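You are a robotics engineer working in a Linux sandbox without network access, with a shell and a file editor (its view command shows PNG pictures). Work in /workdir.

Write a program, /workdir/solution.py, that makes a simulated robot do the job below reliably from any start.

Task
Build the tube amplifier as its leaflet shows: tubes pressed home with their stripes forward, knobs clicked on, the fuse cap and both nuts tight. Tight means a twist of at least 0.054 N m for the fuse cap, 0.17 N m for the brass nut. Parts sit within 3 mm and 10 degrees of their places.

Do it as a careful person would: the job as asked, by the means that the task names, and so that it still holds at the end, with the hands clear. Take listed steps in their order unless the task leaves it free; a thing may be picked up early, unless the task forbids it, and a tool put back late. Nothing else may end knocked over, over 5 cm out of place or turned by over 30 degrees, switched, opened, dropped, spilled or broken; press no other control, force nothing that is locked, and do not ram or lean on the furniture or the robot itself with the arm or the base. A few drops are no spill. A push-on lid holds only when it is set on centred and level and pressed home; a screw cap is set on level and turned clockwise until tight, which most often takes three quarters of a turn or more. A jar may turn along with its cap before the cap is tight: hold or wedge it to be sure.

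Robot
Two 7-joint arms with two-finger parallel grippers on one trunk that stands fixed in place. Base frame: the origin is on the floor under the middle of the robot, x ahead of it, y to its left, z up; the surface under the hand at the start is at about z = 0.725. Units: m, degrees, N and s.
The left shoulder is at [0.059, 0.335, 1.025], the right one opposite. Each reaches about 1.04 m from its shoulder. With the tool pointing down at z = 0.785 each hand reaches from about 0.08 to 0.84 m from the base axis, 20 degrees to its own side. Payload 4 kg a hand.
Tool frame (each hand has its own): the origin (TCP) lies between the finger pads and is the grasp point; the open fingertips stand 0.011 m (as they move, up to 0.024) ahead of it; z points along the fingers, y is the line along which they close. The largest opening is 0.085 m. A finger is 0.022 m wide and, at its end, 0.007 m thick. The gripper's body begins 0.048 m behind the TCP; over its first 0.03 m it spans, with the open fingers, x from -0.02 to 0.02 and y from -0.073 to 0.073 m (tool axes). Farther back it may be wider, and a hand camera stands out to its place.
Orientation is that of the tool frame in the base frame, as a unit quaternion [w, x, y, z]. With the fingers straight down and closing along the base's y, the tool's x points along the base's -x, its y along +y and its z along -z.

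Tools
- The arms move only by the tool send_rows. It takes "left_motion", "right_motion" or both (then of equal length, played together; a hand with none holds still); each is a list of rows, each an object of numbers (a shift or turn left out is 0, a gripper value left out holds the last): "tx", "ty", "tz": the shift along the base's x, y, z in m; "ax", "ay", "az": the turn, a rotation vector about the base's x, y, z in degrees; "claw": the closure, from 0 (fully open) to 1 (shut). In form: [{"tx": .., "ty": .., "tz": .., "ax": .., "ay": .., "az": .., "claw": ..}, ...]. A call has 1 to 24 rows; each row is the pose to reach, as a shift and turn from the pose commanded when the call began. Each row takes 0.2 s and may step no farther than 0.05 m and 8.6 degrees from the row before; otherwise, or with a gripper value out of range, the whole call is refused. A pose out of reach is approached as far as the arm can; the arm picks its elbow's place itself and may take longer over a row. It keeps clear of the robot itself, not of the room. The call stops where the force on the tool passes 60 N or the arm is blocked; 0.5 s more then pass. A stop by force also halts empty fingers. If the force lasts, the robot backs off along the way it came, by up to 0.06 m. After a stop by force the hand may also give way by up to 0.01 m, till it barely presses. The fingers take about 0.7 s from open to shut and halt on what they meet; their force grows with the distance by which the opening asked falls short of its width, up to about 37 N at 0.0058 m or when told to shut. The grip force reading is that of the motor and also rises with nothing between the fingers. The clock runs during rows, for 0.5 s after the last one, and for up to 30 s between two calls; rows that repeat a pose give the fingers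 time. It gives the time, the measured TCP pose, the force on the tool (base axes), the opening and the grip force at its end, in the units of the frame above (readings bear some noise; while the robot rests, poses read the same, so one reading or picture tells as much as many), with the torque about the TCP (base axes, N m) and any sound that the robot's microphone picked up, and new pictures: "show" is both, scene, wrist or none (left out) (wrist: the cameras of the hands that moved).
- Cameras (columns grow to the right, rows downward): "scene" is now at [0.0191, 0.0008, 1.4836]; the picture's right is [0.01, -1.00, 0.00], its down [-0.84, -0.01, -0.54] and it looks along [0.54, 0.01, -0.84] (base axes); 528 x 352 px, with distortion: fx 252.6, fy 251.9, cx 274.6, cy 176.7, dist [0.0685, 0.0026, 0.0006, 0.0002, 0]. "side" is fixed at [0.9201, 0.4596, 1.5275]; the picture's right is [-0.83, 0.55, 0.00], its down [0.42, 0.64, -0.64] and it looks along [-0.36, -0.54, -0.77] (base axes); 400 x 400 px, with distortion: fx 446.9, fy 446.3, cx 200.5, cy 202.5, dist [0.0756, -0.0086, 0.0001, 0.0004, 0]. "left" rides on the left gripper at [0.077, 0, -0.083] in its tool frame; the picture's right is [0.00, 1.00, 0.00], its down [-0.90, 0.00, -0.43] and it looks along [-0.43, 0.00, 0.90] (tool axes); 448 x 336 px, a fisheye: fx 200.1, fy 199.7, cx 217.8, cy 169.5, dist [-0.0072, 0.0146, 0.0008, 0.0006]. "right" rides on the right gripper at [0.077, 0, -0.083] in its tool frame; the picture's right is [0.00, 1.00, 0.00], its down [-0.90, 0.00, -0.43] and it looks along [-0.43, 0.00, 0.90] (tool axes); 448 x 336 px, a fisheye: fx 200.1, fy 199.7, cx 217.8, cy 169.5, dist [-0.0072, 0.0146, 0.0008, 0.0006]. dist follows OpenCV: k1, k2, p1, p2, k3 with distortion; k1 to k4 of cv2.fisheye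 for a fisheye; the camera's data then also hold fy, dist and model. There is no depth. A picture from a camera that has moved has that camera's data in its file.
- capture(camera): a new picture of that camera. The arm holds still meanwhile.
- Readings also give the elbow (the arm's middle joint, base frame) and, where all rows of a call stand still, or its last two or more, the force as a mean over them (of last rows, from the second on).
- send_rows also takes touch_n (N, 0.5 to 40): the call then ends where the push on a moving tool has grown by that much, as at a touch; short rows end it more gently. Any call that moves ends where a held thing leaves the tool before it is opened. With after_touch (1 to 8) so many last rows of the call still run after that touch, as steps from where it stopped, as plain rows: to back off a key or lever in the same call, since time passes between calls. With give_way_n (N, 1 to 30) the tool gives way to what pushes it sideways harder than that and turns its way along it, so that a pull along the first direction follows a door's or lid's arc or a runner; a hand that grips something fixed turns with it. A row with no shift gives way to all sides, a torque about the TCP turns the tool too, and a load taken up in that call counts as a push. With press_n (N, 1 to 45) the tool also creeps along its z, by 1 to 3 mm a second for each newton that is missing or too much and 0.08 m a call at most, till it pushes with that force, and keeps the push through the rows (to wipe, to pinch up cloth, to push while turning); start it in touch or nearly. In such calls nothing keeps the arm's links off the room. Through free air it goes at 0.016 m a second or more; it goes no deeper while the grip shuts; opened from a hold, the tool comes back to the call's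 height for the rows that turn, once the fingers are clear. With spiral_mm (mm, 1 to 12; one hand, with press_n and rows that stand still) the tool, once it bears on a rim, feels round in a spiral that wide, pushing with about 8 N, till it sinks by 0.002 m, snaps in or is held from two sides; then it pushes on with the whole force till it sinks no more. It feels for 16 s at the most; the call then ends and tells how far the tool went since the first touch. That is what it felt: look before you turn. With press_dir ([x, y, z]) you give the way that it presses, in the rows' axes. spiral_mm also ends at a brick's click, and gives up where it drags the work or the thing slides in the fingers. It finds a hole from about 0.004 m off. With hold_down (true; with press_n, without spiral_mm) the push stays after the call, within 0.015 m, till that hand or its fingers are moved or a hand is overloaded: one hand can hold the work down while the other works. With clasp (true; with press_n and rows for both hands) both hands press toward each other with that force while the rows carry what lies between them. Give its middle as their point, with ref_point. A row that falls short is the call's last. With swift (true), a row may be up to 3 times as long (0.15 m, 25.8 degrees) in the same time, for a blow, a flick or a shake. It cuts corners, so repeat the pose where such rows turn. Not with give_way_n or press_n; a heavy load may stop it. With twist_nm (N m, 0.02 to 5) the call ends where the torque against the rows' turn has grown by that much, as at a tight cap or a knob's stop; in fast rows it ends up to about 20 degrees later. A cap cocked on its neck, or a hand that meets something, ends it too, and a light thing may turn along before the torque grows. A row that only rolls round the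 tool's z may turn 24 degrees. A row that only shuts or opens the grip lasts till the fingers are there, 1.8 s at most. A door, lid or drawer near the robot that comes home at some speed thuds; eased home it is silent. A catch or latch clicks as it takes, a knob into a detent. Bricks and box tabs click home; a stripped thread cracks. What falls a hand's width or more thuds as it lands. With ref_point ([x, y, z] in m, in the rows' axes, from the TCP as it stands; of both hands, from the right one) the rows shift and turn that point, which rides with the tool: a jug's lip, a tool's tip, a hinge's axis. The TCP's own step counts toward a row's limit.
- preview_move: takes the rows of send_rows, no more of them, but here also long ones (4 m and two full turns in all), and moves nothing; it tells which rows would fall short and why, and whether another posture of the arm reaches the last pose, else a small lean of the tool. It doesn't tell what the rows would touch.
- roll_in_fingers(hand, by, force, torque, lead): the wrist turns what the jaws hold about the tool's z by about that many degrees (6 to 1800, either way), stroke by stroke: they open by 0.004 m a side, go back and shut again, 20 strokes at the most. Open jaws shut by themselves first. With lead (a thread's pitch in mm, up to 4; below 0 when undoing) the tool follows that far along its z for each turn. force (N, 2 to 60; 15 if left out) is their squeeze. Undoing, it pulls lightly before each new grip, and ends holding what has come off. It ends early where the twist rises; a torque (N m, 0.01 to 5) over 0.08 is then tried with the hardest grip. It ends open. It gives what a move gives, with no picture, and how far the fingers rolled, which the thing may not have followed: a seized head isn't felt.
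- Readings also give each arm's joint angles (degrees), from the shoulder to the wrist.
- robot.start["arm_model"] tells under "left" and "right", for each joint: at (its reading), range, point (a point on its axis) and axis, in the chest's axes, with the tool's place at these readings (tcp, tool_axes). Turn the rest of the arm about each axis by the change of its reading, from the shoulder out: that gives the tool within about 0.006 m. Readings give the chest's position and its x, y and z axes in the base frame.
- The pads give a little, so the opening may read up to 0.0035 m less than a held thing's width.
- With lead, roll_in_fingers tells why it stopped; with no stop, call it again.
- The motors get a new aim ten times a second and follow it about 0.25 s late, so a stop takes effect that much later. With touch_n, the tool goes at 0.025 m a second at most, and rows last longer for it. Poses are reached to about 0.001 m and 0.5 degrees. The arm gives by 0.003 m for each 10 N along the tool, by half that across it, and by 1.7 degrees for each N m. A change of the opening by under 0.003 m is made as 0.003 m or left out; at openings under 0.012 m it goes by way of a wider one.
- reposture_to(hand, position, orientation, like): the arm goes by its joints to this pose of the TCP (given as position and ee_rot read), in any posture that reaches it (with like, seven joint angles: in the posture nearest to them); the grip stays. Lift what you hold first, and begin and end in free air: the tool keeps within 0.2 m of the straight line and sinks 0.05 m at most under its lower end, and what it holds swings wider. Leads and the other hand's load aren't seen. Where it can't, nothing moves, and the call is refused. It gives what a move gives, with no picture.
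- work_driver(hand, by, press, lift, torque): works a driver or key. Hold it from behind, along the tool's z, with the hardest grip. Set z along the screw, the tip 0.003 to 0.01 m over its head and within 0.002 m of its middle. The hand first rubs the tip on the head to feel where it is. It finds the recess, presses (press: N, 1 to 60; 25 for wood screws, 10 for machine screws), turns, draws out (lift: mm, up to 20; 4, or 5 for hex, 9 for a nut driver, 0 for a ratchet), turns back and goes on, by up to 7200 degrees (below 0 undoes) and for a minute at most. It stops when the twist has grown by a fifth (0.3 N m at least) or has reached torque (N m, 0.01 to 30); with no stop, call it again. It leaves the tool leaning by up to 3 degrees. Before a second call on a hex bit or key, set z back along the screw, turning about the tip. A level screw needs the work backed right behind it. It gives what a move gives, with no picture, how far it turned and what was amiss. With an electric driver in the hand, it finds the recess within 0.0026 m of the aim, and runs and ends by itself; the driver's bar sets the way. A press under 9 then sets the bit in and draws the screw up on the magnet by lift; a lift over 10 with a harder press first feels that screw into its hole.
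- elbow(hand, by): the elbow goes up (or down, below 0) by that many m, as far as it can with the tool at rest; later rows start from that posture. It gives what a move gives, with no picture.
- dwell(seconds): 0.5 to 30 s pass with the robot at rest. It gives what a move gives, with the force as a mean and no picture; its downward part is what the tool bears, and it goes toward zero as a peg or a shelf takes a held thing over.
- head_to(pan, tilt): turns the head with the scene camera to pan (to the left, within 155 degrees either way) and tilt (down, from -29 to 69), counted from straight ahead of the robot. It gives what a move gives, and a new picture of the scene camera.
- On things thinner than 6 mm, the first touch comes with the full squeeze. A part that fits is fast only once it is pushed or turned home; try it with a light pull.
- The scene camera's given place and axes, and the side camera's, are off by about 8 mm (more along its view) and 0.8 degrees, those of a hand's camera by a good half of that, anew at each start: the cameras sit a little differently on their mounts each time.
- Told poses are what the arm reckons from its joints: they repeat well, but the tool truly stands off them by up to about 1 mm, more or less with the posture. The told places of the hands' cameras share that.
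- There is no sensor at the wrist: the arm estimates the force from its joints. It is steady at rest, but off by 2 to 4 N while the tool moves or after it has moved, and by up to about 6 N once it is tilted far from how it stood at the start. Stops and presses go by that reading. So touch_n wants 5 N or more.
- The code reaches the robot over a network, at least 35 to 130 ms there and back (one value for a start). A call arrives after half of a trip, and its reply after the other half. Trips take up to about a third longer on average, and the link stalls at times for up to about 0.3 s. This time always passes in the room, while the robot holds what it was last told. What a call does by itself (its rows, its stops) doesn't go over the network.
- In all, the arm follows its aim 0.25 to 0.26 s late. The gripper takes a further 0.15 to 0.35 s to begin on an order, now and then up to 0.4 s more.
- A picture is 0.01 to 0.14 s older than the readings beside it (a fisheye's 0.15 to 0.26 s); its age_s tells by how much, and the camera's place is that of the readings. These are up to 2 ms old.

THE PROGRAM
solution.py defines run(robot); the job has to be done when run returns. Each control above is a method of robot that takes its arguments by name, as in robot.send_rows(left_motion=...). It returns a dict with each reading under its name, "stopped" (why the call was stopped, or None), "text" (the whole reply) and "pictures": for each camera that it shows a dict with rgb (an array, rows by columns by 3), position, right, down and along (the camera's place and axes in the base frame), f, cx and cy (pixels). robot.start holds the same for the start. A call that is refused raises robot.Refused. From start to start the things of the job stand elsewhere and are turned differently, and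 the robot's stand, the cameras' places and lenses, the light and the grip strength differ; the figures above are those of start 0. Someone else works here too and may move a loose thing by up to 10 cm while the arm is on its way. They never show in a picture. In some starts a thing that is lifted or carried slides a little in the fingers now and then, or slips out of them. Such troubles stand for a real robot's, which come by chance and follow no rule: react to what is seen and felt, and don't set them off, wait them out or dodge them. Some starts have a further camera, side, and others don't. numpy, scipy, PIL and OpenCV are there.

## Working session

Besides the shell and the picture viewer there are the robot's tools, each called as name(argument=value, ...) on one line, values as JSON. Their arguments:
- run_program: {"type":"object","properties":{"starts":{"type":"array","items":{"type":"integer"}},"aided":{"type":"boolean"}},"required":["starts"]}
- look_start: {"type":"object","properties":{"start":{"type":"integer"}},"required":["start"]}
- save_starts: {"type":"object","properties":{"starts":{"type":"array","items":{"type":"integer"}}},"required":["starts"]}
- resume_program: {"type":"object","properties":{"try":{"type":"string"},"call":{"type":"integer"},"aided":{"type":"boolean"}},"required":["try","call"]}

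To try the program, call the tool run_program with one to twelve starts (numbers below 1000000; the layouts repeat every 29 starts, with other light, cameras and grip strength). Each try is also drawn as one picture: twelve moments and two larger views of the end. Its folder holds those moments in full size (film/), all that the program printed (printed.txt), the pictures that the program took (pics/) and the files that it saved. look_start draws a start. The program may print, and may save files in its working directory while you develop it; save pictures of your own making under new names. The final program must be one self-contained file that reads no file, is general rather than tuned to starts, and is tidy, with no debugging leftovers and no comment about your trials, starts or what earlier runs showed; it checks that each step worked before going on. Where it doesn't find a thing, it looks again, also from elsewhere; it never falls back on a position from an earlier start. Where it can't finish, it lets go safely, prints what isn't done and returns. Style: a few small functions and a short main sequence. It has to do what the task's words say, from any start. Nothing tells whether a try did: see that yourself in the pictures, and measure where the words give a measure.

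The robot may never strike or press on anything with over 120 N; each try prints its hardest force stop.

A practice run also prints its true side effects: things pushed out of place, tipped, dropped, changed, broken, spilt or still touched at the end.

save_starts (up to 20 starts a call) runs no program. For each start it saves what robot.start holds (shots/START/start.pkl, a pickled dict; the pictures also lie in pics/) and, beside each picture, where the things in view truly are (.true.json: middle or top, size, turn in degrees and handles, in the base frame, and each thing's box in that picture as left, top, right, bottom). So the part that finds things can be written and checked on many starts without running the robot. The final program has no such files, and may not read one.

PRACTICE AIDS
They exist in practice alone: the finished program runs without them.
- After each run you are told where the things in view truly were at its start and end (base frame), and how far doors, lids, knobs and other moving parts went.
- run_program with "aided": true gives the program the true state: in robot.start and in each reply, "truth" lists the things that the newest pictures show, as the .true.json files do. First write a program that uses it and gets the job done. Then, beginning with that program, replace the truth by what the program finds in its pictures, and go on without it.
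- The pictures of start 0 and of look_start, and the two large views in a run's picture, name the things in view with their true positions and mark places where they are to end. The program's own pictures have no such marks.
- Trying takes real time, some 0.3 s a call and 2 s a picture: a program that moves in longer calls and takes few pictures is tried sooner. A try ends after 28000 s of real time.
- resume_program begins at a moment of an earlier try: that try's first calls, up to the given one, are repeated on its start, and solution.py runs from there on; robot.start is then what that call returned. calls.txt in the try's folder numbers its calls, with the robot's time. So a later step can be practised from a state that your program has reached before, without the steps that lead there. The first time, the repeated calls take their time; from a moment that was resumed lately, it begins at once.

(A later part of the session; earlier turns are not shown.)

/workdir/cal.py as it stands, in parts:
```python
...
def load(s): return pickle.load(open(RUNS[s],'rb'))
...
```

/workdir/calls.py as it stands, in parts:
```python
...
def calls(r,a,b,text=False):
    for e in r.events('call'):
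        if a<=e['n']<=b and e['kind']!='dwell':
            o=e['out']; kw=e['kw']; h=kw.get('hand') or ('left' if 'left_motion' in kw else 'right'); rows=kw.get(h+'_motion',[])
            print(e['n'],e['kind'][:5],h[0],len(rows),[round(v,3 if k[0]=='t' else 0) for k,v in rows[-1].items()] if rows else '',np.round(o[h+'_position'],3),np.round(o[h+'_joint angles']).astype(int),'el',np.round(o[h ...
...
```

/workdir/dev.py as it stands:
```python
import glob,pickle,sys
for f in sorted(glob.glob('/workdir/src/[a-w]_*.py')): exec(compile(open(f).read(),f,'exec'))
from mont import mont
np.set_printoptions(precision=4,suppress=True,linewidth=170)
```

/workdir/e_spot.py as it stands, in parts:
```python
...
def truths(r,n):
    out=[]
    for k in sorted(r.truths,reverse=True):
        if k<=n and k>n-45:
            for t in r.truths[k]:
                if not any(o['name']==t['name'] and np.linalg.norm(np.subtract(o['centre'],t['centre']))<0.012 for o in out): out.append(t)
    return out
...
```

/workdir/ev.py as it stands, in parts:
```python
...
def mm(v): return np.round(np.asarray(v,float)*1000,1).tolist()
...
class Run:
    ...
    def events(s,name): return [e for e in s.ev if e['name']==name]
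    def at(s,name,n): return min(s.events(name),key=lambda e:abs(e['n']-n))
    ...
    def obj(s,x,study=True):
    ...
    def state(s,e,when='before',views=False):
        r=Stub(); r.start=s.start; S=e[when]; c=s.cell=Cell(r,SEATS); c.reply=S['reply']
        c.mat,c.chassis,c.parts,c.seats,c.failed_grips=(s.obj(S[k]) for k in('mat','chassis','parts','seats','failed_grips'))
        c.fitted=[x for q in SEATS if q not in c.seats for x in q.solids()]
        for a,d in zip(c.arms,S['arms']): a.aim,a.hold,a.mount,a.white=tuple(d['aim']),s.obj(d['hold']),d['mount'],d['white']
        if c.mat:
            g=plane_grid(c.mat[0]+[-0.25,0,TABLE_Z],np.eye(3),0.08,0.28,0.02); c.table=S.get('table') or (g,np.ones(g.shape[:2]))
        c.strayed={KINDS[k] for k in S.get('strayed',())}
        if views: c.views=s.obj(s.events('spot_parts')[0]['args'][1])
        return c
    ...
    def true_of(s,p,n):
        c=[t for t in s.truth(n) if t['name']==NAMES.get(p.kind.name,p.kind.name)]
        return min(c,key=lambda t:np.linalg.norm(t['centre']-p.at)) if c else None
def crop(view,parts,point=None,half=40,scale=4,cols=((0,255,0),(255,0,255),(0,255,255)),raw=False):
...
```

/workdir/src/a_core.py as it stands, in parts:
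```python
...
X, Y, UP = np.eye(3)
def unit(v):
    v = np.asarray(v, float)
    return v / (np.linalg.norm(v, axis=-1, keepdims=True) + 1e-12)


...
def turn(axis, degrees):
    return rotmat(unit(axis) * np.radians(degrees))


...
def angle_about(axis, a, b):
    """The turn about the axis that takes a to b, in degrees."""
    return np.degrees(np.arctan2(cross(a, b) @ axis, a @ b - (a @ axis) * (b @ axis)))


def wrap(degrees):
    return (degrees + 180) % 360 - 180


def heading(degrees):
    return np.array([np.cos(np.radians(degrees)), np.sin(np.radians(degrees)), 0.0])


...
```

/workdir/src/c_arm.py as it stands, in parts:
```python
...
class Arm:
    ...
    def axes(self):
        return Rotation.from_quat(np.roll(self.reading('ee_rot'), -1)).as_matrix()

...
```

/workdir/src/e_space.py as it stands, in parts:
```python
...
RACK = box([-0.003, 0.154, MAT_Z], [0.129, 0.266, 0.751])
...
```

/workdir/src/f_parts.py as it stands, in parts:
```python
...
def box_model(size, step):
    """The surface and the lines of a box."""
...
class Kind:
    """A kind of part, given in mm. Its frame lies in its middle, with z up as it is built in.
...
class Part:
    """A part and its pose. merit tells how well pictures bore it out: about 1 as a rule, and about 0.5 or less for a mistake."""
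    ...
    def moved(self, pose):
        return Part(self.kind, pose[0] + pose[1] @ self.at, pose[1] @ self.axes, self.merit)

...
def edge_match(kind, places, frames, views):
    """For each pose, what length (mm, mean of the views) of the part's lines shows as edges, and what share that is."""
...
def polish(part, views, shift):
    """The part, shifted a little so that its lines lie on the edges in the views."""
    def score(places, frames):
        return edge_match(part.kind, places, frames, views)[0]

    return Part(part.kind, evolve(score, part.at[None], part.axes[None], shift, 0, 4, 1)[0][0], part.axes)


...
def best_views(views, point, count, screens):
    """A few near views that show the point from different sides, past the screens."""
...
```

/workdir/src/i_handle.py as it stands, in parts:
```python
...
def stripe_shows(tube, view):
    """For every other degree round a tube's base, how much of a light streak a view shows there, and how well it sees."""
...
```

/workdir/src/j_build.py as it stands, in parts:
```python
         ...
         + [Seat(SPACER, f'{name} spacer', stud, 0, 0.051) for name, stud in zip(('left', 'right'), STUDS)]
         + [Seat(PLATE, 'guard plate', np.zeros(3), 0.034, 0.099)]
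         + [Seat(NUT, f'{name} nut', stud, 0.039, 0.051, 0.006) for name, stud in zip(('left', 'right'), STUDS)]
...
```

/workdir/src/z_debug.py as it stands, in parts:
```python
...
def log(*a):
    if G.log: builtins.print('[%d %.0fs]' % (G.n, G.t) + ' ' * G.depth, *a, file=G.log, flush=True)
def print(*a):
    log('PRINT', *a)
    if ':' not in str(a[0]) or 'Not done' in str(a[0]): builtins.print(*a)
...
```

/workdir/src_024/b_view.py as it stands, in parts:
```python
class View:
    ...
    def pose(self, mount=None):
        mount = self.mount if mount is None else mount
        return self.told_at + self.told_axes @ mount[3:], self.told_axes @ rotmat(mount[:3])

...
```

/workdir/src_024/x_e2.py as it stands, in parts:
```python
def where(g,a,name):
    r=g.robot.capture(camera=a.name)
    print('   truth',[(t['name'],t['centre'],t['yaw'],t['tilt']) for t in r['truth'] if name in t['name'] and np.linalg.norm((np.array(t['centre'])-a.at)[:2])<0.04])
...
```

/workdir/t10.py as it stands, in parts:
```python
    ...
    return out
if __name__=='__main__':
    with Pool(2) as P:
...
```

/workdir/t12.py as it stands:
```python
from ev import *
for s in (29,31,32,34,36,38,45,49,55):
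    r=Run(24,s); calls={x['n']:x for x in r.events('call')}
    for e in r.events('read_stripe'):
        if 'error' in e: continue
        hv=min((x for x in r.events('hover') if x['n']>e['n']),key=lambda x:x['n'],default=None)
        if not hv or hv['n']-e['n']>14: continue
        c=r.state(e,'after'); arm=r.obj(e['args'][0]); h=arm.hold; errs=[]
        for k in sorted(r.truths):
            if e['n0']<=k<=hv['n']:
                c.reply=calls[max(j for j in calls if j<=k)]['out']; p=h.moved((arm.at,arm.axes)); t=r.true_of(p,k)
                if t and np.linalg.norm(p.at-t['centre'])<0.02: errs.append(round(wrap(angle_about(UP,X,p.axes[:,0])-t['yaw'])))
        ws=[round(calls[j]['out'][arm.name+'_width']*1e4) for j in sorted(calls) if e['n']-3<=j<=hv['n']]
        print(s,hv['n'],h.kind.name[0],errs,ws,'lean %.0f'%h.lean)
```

View /workdir/v16.png

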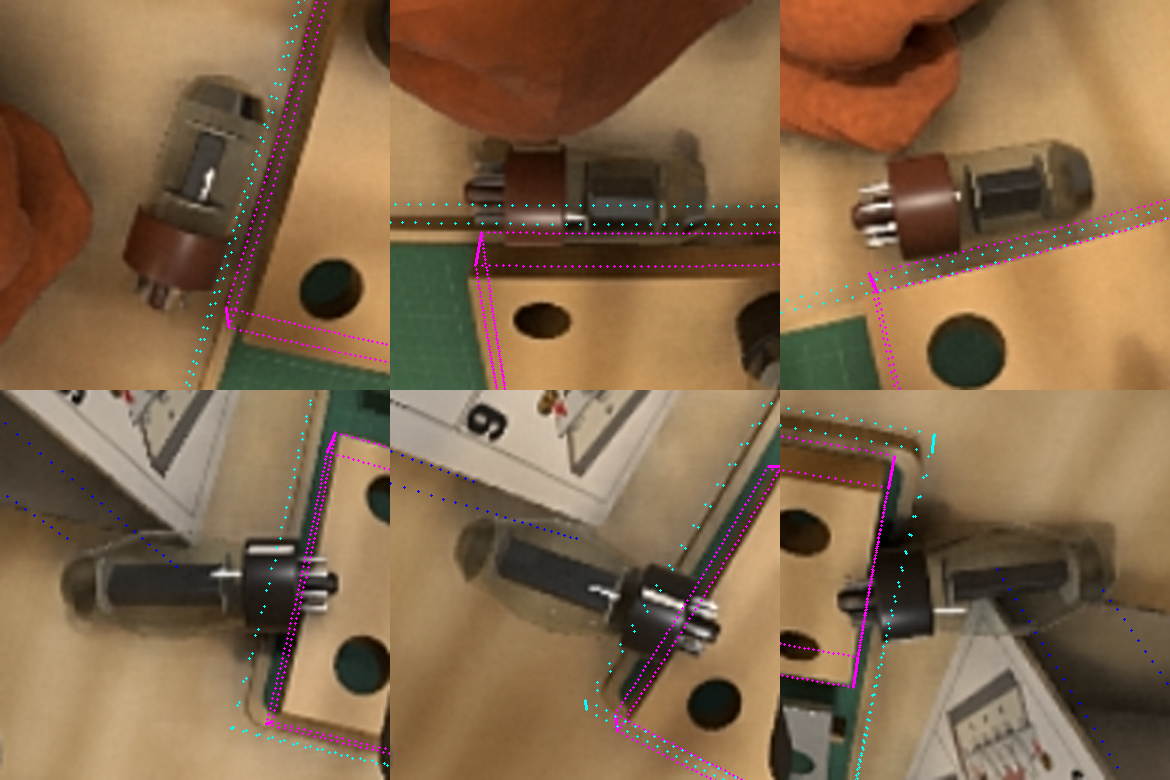

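```bash
cd /workdir && cat > t17.py <<'EOF'
from ev import *
from multiprocessing import Pool
def rk(sx,sy,h=16): 
    return Kind('rack',(sx,sy,h),[],[(box_model([sx,sy,h],7)[0],'mat',-1)],[box_model([sx,sy,h],7)[1]])
def job(a):
    r=Run(*a); e=r.events('spot_parts')[0]; c=r.state(e,views=True)
    T=[t for T in r.truths.values() for t in T if t['name']=='guard plate'][0]; R=turn(UP,T['yaw']+90); true=np.array(T['centre'])*[1,1,0]-R@[0.095,0,0]
    g=RACK.moved(c.mat); vs=best_views(c.views,g.at,4,[]); best=[]
    for sx,sy in product((126,128,130,132,134),(100,102,104,106,108)):
        k=rk(sx,sy); p=polish(Part(k,g.at,g.axes),vs,np.array([.004,.004,0])); best.append((edge_match(k,p.at[None],p.axes[None],vs)[1][0],sx,sy,p.at))
    b=max(best,key=lambda x:x[0]); return '%s %.2f %d %d true-frame %s materr %s'%(a,b[0],b[1],b[2],mm(R.T@(b[3]-true))[:2],mm(c.mat[0]-true)[:2])
if __name__=='__main__':
    with Pool(2) as P:
        for s in P.imap(job,[(25,s) for s in (35,37,42,43,48,50,52,56,57,70)]): print(s,flush=True)
EOF
python t17.py; sed -i 's/for s in (29,31,32,34,36,38,45,49,55):/for s in (35,37,42,43,48,50,52,56,57,70):/; s/Run(24,s)/Run(25,s)/; s/e\[.n.\]-3<=j/e["n0"]<=j/' t12.py; sed -i 's/^        print(s,hv.*/        print(s,hv["n"],h.kind.name[0],errs,[w for i,w in enumerate(ws) if i==0 or w!=ws[i-1]],[i for i in range(1,len(ws)) if ws[i]!=ws[i-1]],len(ws))/' t12.py; python t12.py
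```

```text
(25, 35) 0.51 132 108 true-frame [61.1, 210.8] materr [0.5, 3.5]
(25, 37) 0.50 134 108 true-frame [61.8, 210.6] materr [-1.0, 4.0]
(25, 42) 0.46 132 108 true-frame [61.4, 210.9] materr [1.5, 3.5]
(25, 43) 0.49 132 108 true-frame [62.9, 210.7] materr [1.5, 2.5]
(25, 48) 0.46 134 108 true-frame [60.7, 209.5] materr [1.0, 4.2]
(25, 50) 0.54 134 108 true-frame [61.8, 211.6] materr [2.0, 4.5]
(25, 52) 0.46 132 108 true-frame [62.6, 210.6] materr [2.5, 3.5]
(25, 56) 0.51 132 108 true-frame [62.1, 211.4] materr [4.5, 3.5]
(25, 57) 0.47 132 108 true-frame [61.7, 212.6] materr [2.5, 4.5]
(25, 70) 0.50 132 108 true-frame [62.8, 210.7] materr [0.5, 5.2]
35 342 s [-7, -5, -6, -6, -1, -1, -4, -4] [288] [] 20
37 383 s [-1, 0, 1, 1, 1, 0, -1, 1] [288, 285] [16] 19
37 414 s [-2, -2, -1, -1, -2, -2, -1, -1] [285] [] 19
37 482 s [-3, -1, -1, -1, -2, -3, -3, -2] [291, 288] [5] 20
37 514 s [0, 0, 0, 0, 0, 0, 0, 0] [288] [] 20
37 579 l [3, 2, 3, 4, 3, 2, 3, 4] [381] [] 20
37 707 l [1, 0, 0, -1, -1, 0, 0, 0] [381] [] 20
42 326 s [3, 2, 3, 1, -1, 0, 3, 2] [288] [] 19
42 398 s [1, 0, 0, 1, 1, 1, 1, 1] [292, 288] [12] 21
42 429 s [1, 1, 1, 2, 0, 1, 1, 1] [288] [] 20
42 484 l [2, 1, 3, 3, 1, 2, 4, 2] [382] [] 19
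42 539 l [0, 0, 0, -1, 0, -1, -1, 0] [374] [] 20
43 321 s [-1, -1, 3, 3, 2, 3, 2, 2] [292, 287] [2] 22
43 356 s [-1, -1, -2, -1, -1, -1, -2, -1] [287] [] 24
43 426 s [2, 0, 0, -1, 0, 1, 0, 0] [292, 287] [3] 19
43 458 s [2, 1, 4, 1, 1, 2, 3, 1] [287, 284] [17] 21
43 492 s [1, 2, 1, 2, 2, 1, 0, 1] [284] [] 23
43 547 l [3, 4, 3, -1, 0, 1, 3, 2] [376] [] 21
43 612 l [-1, -3, -2, -1, -2, -1, -1, -1] [381] [] 20
48 302 s [0, 0, 0, 0, 0, 0, 0, 0] [291, 289] [10] 21
48 334 s [-3, -2, -4, -4, 2, 1, -1, -2] [289, 283] [18] 19
48 367 s [-1, 0, 0, 2, 2, 2, 3, 1] [283] [] 19
48 476 s [2, 2, 2, 2, 1, 1, 2, 2] [291] [] 21
48 544 l [0, 1, 0, -3, -2, -2, -2, -1] [380] [] 20
48 602 l [2, -1, -1, -2, 6, 2, 2, 1] [377] [] 20
50 569 s [0, 0, 0, 0, 1, 1, 0, 0] [288] [] 21
52 337 s [-3, -1, -1, -2, -3, -2, -2, -2] [288] [] 20
52 408 s [1, 0, 0, 0, 1, 1, 1, 1] [288] [] 23
52 465 l [0, -1, 0, 0, 0, 0, 0, 0] [380] [] 22
52 520 l [0, 1, 0, 0, 0, 0, -1, -8] [380, 375] [16] 20
52 552 l [-1, 0, -1, -1, -1, 0, -1, -1] [375] [] 20
56 367 s [-4, -2, 0, -1, -4, -3, -2, -2] [288] [] 22
57 313 s [-82, -115, -141, -112, -85, -136, -139, -116] [288] [] 23
57 439 s [-2, -1, -1, -1, 0, -1, -2, -1] [288] [] 22
57 508 s [-4, -3, -2, -3, -3, -3, -3, -3] [291, 288] [11] 21
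57 542 s [0, 0, 1, 1, 1, 1, 1, 0] [288] [] 23
57 598 l [0, 0, 0, 0, -1, 0, 1, 0] [375] [] 19
70 306 s [3, 2, 2, 4, 1, 1, 2, 2] [292, 288] [11] 19
70 342 s [0, 1, 1, 0, 1, 1, 0, 1] [288] [] 22
```

```bash
cd /workdir && cat > t18.py <<'EOF'
from ev import *
rows=[]
for s,n in ((57,307),(48,438),(52,305)):
    r=Run(25,s); e=r.at('refit_hold',n); c=r.state(e); arm,views=r.obj(e['args'])[:2]; h=r.obj(e['result'])
    print(s,e['n'],arm.name,mm(h.at),h.lean,[l for l in open(r.dir+'/log.txt') if l.startswith('[%d '%e['n']) and '< refit_hold' in l])
    rows.append(np.hstack([crop(v,[h],point=h.at-h.axes[:,2]*0.008,half=42,scale=2,raw=(i%3!=0)) for i,v in enumerate(views)]))
    streaks,sights=map(np.array,zip(*[stripe_shows(polish(h,[v],0.0008),v) for v in views]))
    print([ (int(2*np.argmax(a*(b>0.05))),round(float(np.max(a*(b>0.05))),2)) for a,b in zip(streaks,sights)], 'unseen',np.sum(sights.max(0)<=0.05)*2)
Image.fromarray(np.vstack(rows)).save('v18.png')
EOF
python t18.py
```

```text
57 307 right [-0.5, 0.0, 33.2] 0.03393524097191496 ['[307 605s]   < refit_hold <hold small tube top lean 0 at [-0.5, 0.0, 33.2]> cpu 1.6 err [-0.9, 0.8, -0.5] tilt 57/58 yaw 162/154.0\n']
[(356, 0.4), (50, 0.22), (0, -0.0), (146, 0.5), (196, 0.49), (288, 0.0), (256, 0.41)] unseen 58
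48 438 right [-2.9, 0.0, 32.0] 11.593312773343216 ['[438 872s]   < refit_hold <hold small tube top lean 12 at [-2.9, 0.0, 32.0]> cpu 1.1 err [-3.2, -5.9, 2.1] tilt 69/76 yaw -0/79.0\n']
[(0, -0.0), (0, 0.0), (0, -0.0), (0, -0.0), (0, -0.0), (0, -0.0), (0, -0.0)] unseen 360
52 305 left [-0.3, 0.0, 33.4] 1.0959034145279025 ['[305 559s]   < refit_hold <hold small tube top lean 1 at [-0.3, 0.0, 33.4]> cpu 1.3 err [-0.1, -1.0, 0.4] tilt 54/52 yaw -83/-97.0\n']
[(44, 0.01), (106, 0.01), (144, 0.0), (276, 0.15), (270, 0.43), (292, 0.0), (342, 0.0)] unseen 0
```

View /workdir/v18.png

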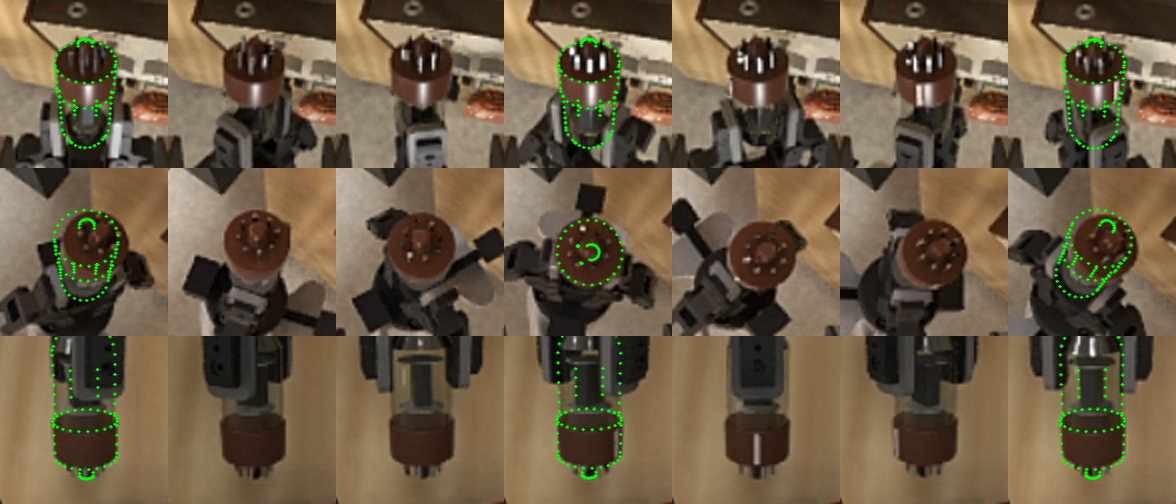

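```bash
cd /workdir && cat > t19.py <<'EOF'
from ev import *
from multiprocessing import Pool
def job(d):
    r=Run('/workdir/'+d); calls={x['n']:x for x in r.events('call')}; out=[]
    for e in r.events('refit_hold'):
        if len(e['args'][1])<5 or 'error' in e: continue
        c=r.state(e); arm,views=r.obj(e['args'])[:2]; h=r.obj(e['result']); errs=[]
        # true stripe angle in the frame of h
        for v in views:
            k=v.id[0]; c.reply=calls[max(j for j in calls if j<=k)]['out']; p=h.moved((arm.at,arm.axes)); t=r.true_of(p,k)
            if not t or np.linalg.norm(p.at-t['centre'])>0.02: errs.append(None); continue
            A=np.arange(0,360,.5); Y_=np.array([angle_about(UP,X,p.axes@heading(a)) for a in A]); errs.append(A[np.abs(wrap(Y_-t['yaw'])).argmin()]-90)
        E=[x for x in errs if x is not None]
        if len(E)<3: continue
        true=np.degrees(np.angle(np.mean(np.exp(1j*np.radians(E)))))%360
        S,W=map(np.array,zip(*[stripe_shows(polish(h,[v],0.0008),v) for v in views]))
        eyes=np.array([unit(v.pose()[0]-(h.at+h.axes[:,2]*(0.022-h.kind.height/2)))@h.axes for v in views])
        out.append((d[5:],e['n'],h.kind.name,true,S,W,eyes))
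    return out
if __name__=='__main__':
    with Pool(2) as P: R=sum(P.map(job,[d for d in sorted(glob.glob('runs/02[345]_start*')) if os.path.exists(d+'/events.pkl')]),[])
    pickle.dump(R,open('stripes.pkl','wb')); print(len(R))
EOF
python t19.py; cat > t20.py <<'EOF'
import pickle,numpy as np
from scipy import ndimage
R=pickle.load(open('stripes.pkl','rb')); wrap=lambda d:(d+180)%360-180
def old(S,W,eyes):
    S=ndimage.gaussian_filter1d(S,1,mode='wrap')
    return np.where(W>0.05,ndimage.maximum_filter1d(S,5,mode='wrap'),1).min(0)*(W.max(0)>0.05)+(S*W).sum(0)/(W.sum(0)+0.05)
def new(S,W,eyes,sec=1,k=5):
    S=ndimage.gaussian_filter1d(np.maximum(S,0),1,mode='wrap'); a=np.round(np.degrees(np.arctan2(eyes[:,1],eyes[:,0]))/2).astype(int)
    shine=np.median([np.roll(s,-i) for s,i in zip(ndimage.maximum_filter1d(S,k,mode='wrap'),a)],0)
    S=np.maximum(S-[np.roll(shine,i) for i in a],0)
    second=np.sort(ndimage.maximum_filter1d(S,5,mode='wrap')*(W>0.02),0)[-2]
    return (S*W).sum(0)/(W.sum(0)+0.05)+sec*second
def new2(S,W,eyes):
    S=ndimage.gaussian_filter1d(np.maximum(S,0),1,mode='wrap')
    second=np.sort(ndimage.maximum_filter1d(S,5,mode='wrap')*(W>0.02),0)[-2]
    return (S*W).sum(0)/(W.sum(0)+0.05)+second
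for name,f in (('old',old),('new',new),('new0',lambda *a:new(*a,sec=0)),('new.5',lambda *a:new(*a,sec=0.5,k=9)),('new2',new2)):
    E=[];M=[];bad=[]
    for d,n,k,true,S,W,eyes in R:
        ax=np.abs(eyes[:,2]).mean()
        s=f(S,W,eyes); i=s.argmax(); err=wrap(2*i-true); other=s[np.abs(wrap(2*np.arange(180)-2*i))>20].max()
        if ax<0.6: E.append(err); M.append(other/max(s.max(),1e-6))
        if abs(err)>4.5 or other>0.5*s.max() or s.max()<0.15: bad.append('%s/%d%s ax%.2f e%.0f %.2f/%.2f'%(d[9:],n,k[0],eyes[:,2].mean(),err,s.max(),other))
    print(name,len(E),'rms %.2f mean %.2f'%(np.sqrt(np.mean(np.minimum(np.abs(E),10)**2)),np.median(E)),'ratio p90 %.2f'%np.percentile(M,90),bad)
print(np.round(sorted(r[6][:,2].mean() for r in R),2))
EOF
python t20.py
```

```text
102
old 91 rms 1.56 mean 0.00 ratio p90 0.02 ['31/328s ax-0.71 e1 0.60/0.47', '31/460l ax-0.68 e2 0.70/0.50', '36/342s ax-0.67 e-1 0.68/0.58', '45/515s ax-0.68 e-1 0.96/0.59', '48/438s ax-0.94 e11 0.00/0.00', '52/305s ax0.38 e1 0.04/-0.00', '57/307s ax-0.71 e-116 0.79/0.74']
new 91 rms 1.44 mean -0.00 ratio p90 0.02 ['36/342s ax-0.67 e-7 0.35/0.00', '48/438s ax-0.94 e11 0.00/0.00']
new0 91 rms 1.55 mean -0.07 ratio p90 0.03 ['48/438s ax-0.94 e11 0.00/0.00', '48/538l ax0.27 e-5 0.23/0.02']
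new.5 91 rms 1.40 mean -0.07 ratio p90 0.02 ['48/438s ax-0.94 e11 0.00/0.00']
new2 91 rms 1.44 mean -0.00 ratio p90 0.03 ['31/328s ax-0.71 e1 0.27/0.21', '31/460l ax-0.68 e2 0.27/0.23', '36/342s ax-0.67 e-7 0.35/0.25', '48/438s ax-0.94 e11 0.00/0.00', '57/307s ax-0.71 e-116 0.36/0.33']
[-0.94 -0.71 -0.71 -0.68 -0.68 -0.67 -0.65 -0.01  0.    0.02  0.18  0.19
  0.19  0.22  0.24  0.25  0.27  0.3   0.32  0.34  0.34  0.34  0.35  0.35
  0.35  0.35  0.36  0.36  0.37  0.37  0.37  0.37  0.37  0.37  0.37  0.37
  0.38  0.38  0.38  0.39  0.39  0.39  0.39  0.39  0.39  0.39  0.39  0.39
  0.4   0.4   0.4   0.4   0.4   0.4   0.4   0.41  0.41  0.41  0.41  0.41
  0.41  0.41  0.41  0.42  0.42  0.42  0.42  0.42  0.43  0.43  0.43  0.43
  0.44  0.45  0.45  0.46  0.46  0.47  0.47  0.49  0.49  0.49  0.49  0.49
  0.49  0.49  0.51  0.52  0.52  0.54  0.55  0.55  0.55  0.55  0.57  0.58
  0.58  0.6   0.61  0.63  0.64  0.7 ]
```

```bash
cd /workdir && wc -l src/*.py && cat src/a_core.py src/b_view.py src/c_arm.py
```

```text
    69 src/a_core.py
    48 src/b_view.py
   197 src/c_arm.py
   130 src/d_chassis.py
   202 src/e_space.py
   390 src/f_parts.py
   300 src/g_cell.py
   216 src/h_hold.py
   211 src/i_handle.py
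   241 src/j_build.py
    13 src/x_all.py
    53 src/x_collect.py
    41 src/x_e2.py
    29 src/x_explore.py
    99 src/x_mech.py
    16 src/x_settle.py
    10 src/x_spin.py
    74 src/y_helpers.py
   114 src/z_debug.py
  2453 total
from copy import copy
from functools import cache
from itertools import product

import cv2
import numpy as np
from scipy import ndimage
from scipy.spatial.transform import Rotation

X, Y, UP = np.eye(3)


def unit(v):
    v = np.asarray(v, float)
    return v / (np.linalg.norm(v, axis=-1, keepdims=True) + 1e-12)


def cross(a, b):
    return np.array([a[1] * b[2] - a[2] * b[1], a[2] * b[0] - a[0] * b[2], a[0] * b[1] - a[1] * b[0]])


def rotmat(w):
    return cv2.Rodrigues(np.asarray(w, float))[0]


def rotvec(R):
    return Rotation.from_matrix(R).as_rotvec()


def turn(axis, degrees):
    return rotmat(unit(axis) * np.radians(degrees))


def angle_between(a, b):
    return np.degrees(np.arccos(np.clip(unit(a) @ unit(b), -1, 1)))


def angle_about(axis, a, b):
    """The turn about the axis that takes a to b, in degrees."""
    return np.degrees(np.arctan2(cross(a, b) @ axis, a @ b - (a @ axis) * (b @ axis)))


def wrap(degrees):
    return (degrees + 180) % 360 - 180


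def heading(degrees):
    return np.array([np.cos(np.radians(degrees)), np.sin(np.radians(degrees)), 0.0])


def frame(z, x):
    """Axes (as columns) with the given z and an x as near to the given one as can be."""
    z = unit(z)
    x = unit(x - z * (x @ z))
    return np.c_[x, cross(z, x), z]


def down(azimuth, tilt=0.0):
    """Tool axes with the fingers down and the camera towards the azimuth; a tilt raises the camera."""
    return frame(-UP, heading(azimuth)) @ turn(Y, tilt)


def inverse(at, axes):
    return -axes.T @ at, axes.T


def apart(a, b):
    """The level distance of two points."""
    return np.hypot(a[0] - b[0], a[1] - b[1])


class View:
    """A picture and its camera. mount (turn, shift in the camera's axes) corrects the told pose."""

    def __init__(self, picture, mount):
        self.rgb = picture['rgb'].astype(np.float32)
        self.told_at = np.array(picture['position'], float)
        self.told_axes = frame(picture['along'], np.array(picture['right'], float))
        self.focal = np.array([picture['f'], picture['fy']])
        self.centre = np.array([picture['cx'], picture['cy']])
        self.dist = np.array(picture['dist'], float)
        self.fisheye = picture['model'] == 'fisheye'
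        self.mount = mount

    def pose(self, mount=None):
        mount = self.mount if mount is None else mount
        return self.told_at + self.told_axes @ mount[3:], self.told_axes @ rotmat(mount[:3])

    def moved(self, pose):
        view = copy(self)
        view.told_at, view.told_axes = pose[0] + pose[1] @ self.told_at, pose[1] @ self.told_axes
        return view

    def project(self, points, mount=None):
        at, axes, k, focal, centre = (v.astype(points.dtype) for v in (*self.pose(mount), self.dist, self.focal, self.centre))
        c = (points - at) @ axes
        if self.fisheye:
            radius = np.hypot(c[..., 0], c[..., 1]) + 1e-9
            angle = np.arctan2(radius, c[..., 2])
            s = angle * angle
            scale = angle * (1 + s * (k[0] + s * (k[1] + s * (k[2] + s * k[3])))) / radius
        else:
            depth = np.maximum(c[..., 2], 1e-3)
            s = (c[..., 0] ** 2 + c[..., 1] ** 2) / depth ** 2
            scale = (1 + s * (k[0] + s * k[1])) / depth
        return c[..., :2] * scale[..., None] * focal + centre

    def sample(self, points, image=None):
        """The picture's colours at a grid of points."""
        uv = self.project(points).astype(np.float32)
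        return cv2.remap(self.rgb if image is None else image, uv[..., 0], uv[..., 1], cv2.INTER_LINEAR)

    def shows(self, points):
        """Whether points lie well inside the picture."""
        uv = self.project(points)
        inside = (uv > 4).all(-1) & (uv < np.array(self.rgb.shape[1::-1]) - 5).all(-1)
        return inside & ((np.linalg.norm(uv - self.centre, axis=-1) < 205) | (not self.fisheye))


UPPER_ARM, FOREARM, HAND = 0.4208, 0.3143, 0.3095
CAMERA_AT, CAMERA_ALONG = np.array([0.0778, 0, -0.0825]), unit([-0.431, 0, 0.902])
MAX_OPENING = 0.085


class Trouble(Exception):
    """A step did not work."""


class Fast(Exception):
    """A part that was to be taken off its seat sits fast there."""


def tip_ahead(opening):
    """How far the fingertips stand ahead of the TCP."""
    return np.sqrt(0.0572 ** 2 - (opening / 2 - 0.0052) ** 2) - 0.0327


def rows_between(start, goal, step, turn_step):
    turned = np.degrees(np.linalg.norm(rotvec(goal[1] @ start[1].T)))
    return max(np.linalg.norm(goal[0] - start[0]) / step, turned / turn_step)


def straight(start, goal, step=0.045, turn_step=8.2):
    """Poses along a straight line."""
    shift, twist = goal[0] - start[0], rotvec(goal[1] @ start[1].T)
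    count = int(rows_between(start, goal, step, turn_step)) + 1
    return [(start[0] + share * shift, rotmat(share * twist) @ start[1]) for share in np.arange(1, count + 1) / count]


class Arm:
    """One arm with its gripper and camera. aim is the pose last commanded, hold the part in its fingers,
    and source the pose in which it picked that up."""

    def __init__(self, cell, name):
        self.cell, self.robot, self.name = cell, cell.robot, name
        self.side = 1 if name == 'left' else -1
        self.shoulder = np.array([0.059, 0.335 * self.side, 1.025])
        self.model = self.robot.start['arm_model'][name]
        self.mount, self.white, self.hold, self.source = np.zeros(6), None, None, None
        self.aim = self.at, self.axes

    @property
    def other(self):
        return self.cell.arms[self.side > 0]

    def reading(self, key):
        return np.array(self.cell.reply[f'{self.name}_{key}'], float)

    @property
    def at(self):
        return self.reading('position')

    @property
    def axes(self):
        return Rotation.from_quat(np.roll(self.reading('ee_rot'), -1)).as_matrix()

    @property
    def opening(self):
        return float(self.reading('width'))

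    def forward(self, joints):
        """The tool's pose at these joint angles, and each joint's point and axis."""
        R, shift, pivots, axes = np.eye(3), np.array(self.robot.start['chest position']), [], []
        for point, axis, angle in zip(self.model['point'], self.model['axis'], joints - self.model['at']):
            pivots.append(R @ point + shift)
            axes.append(R @ axis)
            R = R @ rotmat(np.multiply(axis, np.radians(angle)))
            shift = pivots[-1] - R @ point
        x, _, z = np.array(self.model['tool_axes'])
        return R @ self.model['tcp'] + shift, R @ frame(z, x), np.array(pivots), np.array(axes)

    def elbow_drift(self, joints):
        """How far the elbow stands to the side of its highest place."""
        pivots = self.forward(joints)[2]
        return abs((pivots[3] - self.shoulder) @ unit(cross(UP, pivots[5] - self.shoulder)))

    def rows_before_drift(self, poses, most):
        """Through how many of the poses the joints, moving as little as they can, keep the elbow's drift under this."""
        joints = self.reading('joint angles')
        for count, (at, axes) in enumerate(poses):
            for _ in range(3):
                tool_at, tool_axes, pivots, hinges = self.forward(joints)
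                error = np.r_[at - tool_at, 0.3 * cv2.Rodrigues(axes @ tool_axes.T)[0].ravel()]
                J = np.r_[np.cross(hinges, tool_at - pivots).T, 0.3 * hinges.T]
                joints = joints + np.degrees(J.T @ np.linalg.solve(J @ J.T + 2e-4 * np.eye(6), error))
            if self.elbow_drift(joints) > most or pivots[3, 1] < self.cell.wall + 0.11:
                return count
        return len(poses)

    def tangled(self):
        """Whether the shoulder or the wrist has flipped over, or the wrist is at the end of its roll."""
        joints = self.reading('joint angles')
        return joints[5] < 5 or np.any(np.abs(joints[::2]) > [130, 110, 170, 173])

    def joints_for(self, at, axes):
        """Joint angles with the elbow up, and the distance from shoulder to wrist."""
        reach = at - HAND * axes[:, 2] - self.shoulder
        span = np.linalg.norm(reach)
        across = unit([-reach[1], reach[0], 0])
        fold = np.arccos(np.clip((span ** 2 - UPPER_ARM ** 2 - FOREARM ** 2) / (2 * UPPER_ARM * FOREARM), -1, 1))
        lean = np.arccos(reach[2] / span) - np.arctan2(FOREARM * np.sin(fold), UPPER_ARM + FOREARM * np.cos(fold))
        forearm = rotmat(across * (lean + fold))[:, 2]
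        hinge = unit(cross(forearm, axes[:, 2]))
        return np.array([-self.side * np.degrees(np.arctan2(reach[1], reach[0])), np.degrees(lean), 0, np.degrees(fold),
                         self.side * angle_about(forearm, across, hinge), angle_between(forearm, axes[:, 2]),
                         self.side * angle_about(axes[:, 2], hinge, -axes[:, 1])]), span

    def pose_for(self, joints):
        """The inverse of joints_for."""
        upper = turn(UP, -self.side * joints[0]) @ turn(Y, joints[1])
        fore = upper @ turn(Y, joints[3])
        axes = fore @ turn(UP, self.side * joints[4]) @ turn(Y, joints[5]) @ turn(UP, self.side * joints[6] + 180)
        return self.shoulder + UPPER_ARM * upper[:, 2] + FOREARM * fore[:, 2] + HAND * axes[:, 2], axes

    def strain(self, at, axes):
        """0 for an easy pose, growing towards the arm's limits, and infinite beyond them."""
        joints, span = self.joints_for(at, axes)
        wrist = at - HAND * axes[:, 2]
        used = np.array([(span - 0.67) / 0.058, (joints[0] - 45) / 35, (18 - joints[1]) / 13, (joints[3] - 120) / 20, (abs(joints[4]) - 100) / 40,
                         (joints[5] - 100) / 13, (40 - joints[5]) / 20, (abs(joints[6]) - 120) / 40,
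                         (self.cell.wall + 0.14 - wrist[1]) / 0.05, (0.30 - apart(wrist, parking(self.other)[0])) / 0.12])
        return np.inf if used.max() > 1 else float(np.sum(np.maximum(used, 0) ** 2))

    def send(self, poses, **options):
        """Play poses (at, axes) as rows; tell why the call stopped, if it did."""
        claw = {'claw': options.pop('claw')} if 'claw' in options else {}
        at, axes = self.aim
        rows = [dict(zip(('tx', 'ty', 'tz', 'ax', 'ay', 'az'),
                         map(float, np.r_[p - at, np.degrees(rotvec(R @ axes.T))])), **claw) for p, R in poses]
        reply = self.cell.reply = self.robot.send_rows(**{self.name + '_motion': rows}, **options)
        self.cell.snaps += 'snap' in (reply.get('heard') or '')
        self.aim = (self.at, self.axes) if reply['stopped'] or 'press_n' in options else poses[-1]
        if self.hold and self.opening < 0.6 * self.hold.width:
            raise Trouble(f'the {self.hold.kind.name} slipped out of the fingers')
        return reply['stopped']

    def swing(self, start, goal, step=0.045):
        """Poses along which the joints turn evenly, so that they stay within their ranges."""
        first, last = self.joints_for(*start)[0], self.joints_for(*goal)[0]
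        first[6] += 360 * round((self.reading('joint angles')[6] - first[6]) / 360)
        coarse = [self.pose_for(joints) for joints in np.linspace(first, last, 9)]
        count = int(8 * max(rows_between(*leg, step, 7.8) for leg in zip(coarse, coarse[1:]))) + 1
        return [self.pose_for(joints) for joints in np.linspace(first, last, count + 1)[1:-1]] + [goal]

    def play(self, poses, **options):
        for first in range(0, len(poses), 21):
            if stopped := self.send(poses[first:first + 21], **options):
                return stopped

    def line(self, at, axes=None, step=0.045, **options):
        return self.play(straight(self.aim, (at, self.aim[1] if axes is None else axes), step), **options)

    def glide(self, poses):
        """Go through free air, and raise the elbow whenever it is about to drift aside."""
        while poses:
            count = self.rows_before_drift(poses[:21], 0.11)
            if count < len(poses[:21]) and self.elbow_drift(self.reading('joint angles')) > 0.07:
                self.cell.reply = self.robot.elbow(hand=self.name, by=0.3)
                count = self.rows_before_drift(poses[:21], max(0.11, self.elbow_drift(self.reading('joint angles')) + 0.03))
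            if stopped := self.send(poses[:max(count, 3)]):
                return stopped
            poses = poses[max(count, 3):]

    def set_opening(self, opening):
        self.send([self.aim], claw=float(np.clip(1 - opening / MAX_OPENING, 0, 1)))
        return self.opening

    def ease(self):
        """Take back the push that a press has left."""
        for _ in range(3):
            push = self.reading('contact_force')[2]
            if push > 4:
                self.line(self.aim[0] + UP * 0.0007 * push)
                self.aim = self.at, self.aim[1]

    def touch(self, at, step=0.003):
        """Go on to a place till the tool is stopped twice at the same point; tell whether it was."""
        for _ in range(5):
            before = self.at
            if not self.line(at, step=step, touch_n=6):
                return False
            if np.linalg.norm(self.at - before) < 0.0008:
                break
        return True

    def rest(self):
        """Let the arm settle, and take its pose for the aim where they differ."""
        self.cell.reply = self.robot.dwell(seconds=0.5)
        if rows_between((self.at, self.axes), self.aim, 0.0014, 0.8) > 1:
            self.aim = self.at, self.axes

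    def capture(self):
        self.rest()
        return View(self.robot.capture(camera=self.name)['pictures'][self.name], self.mount)
```

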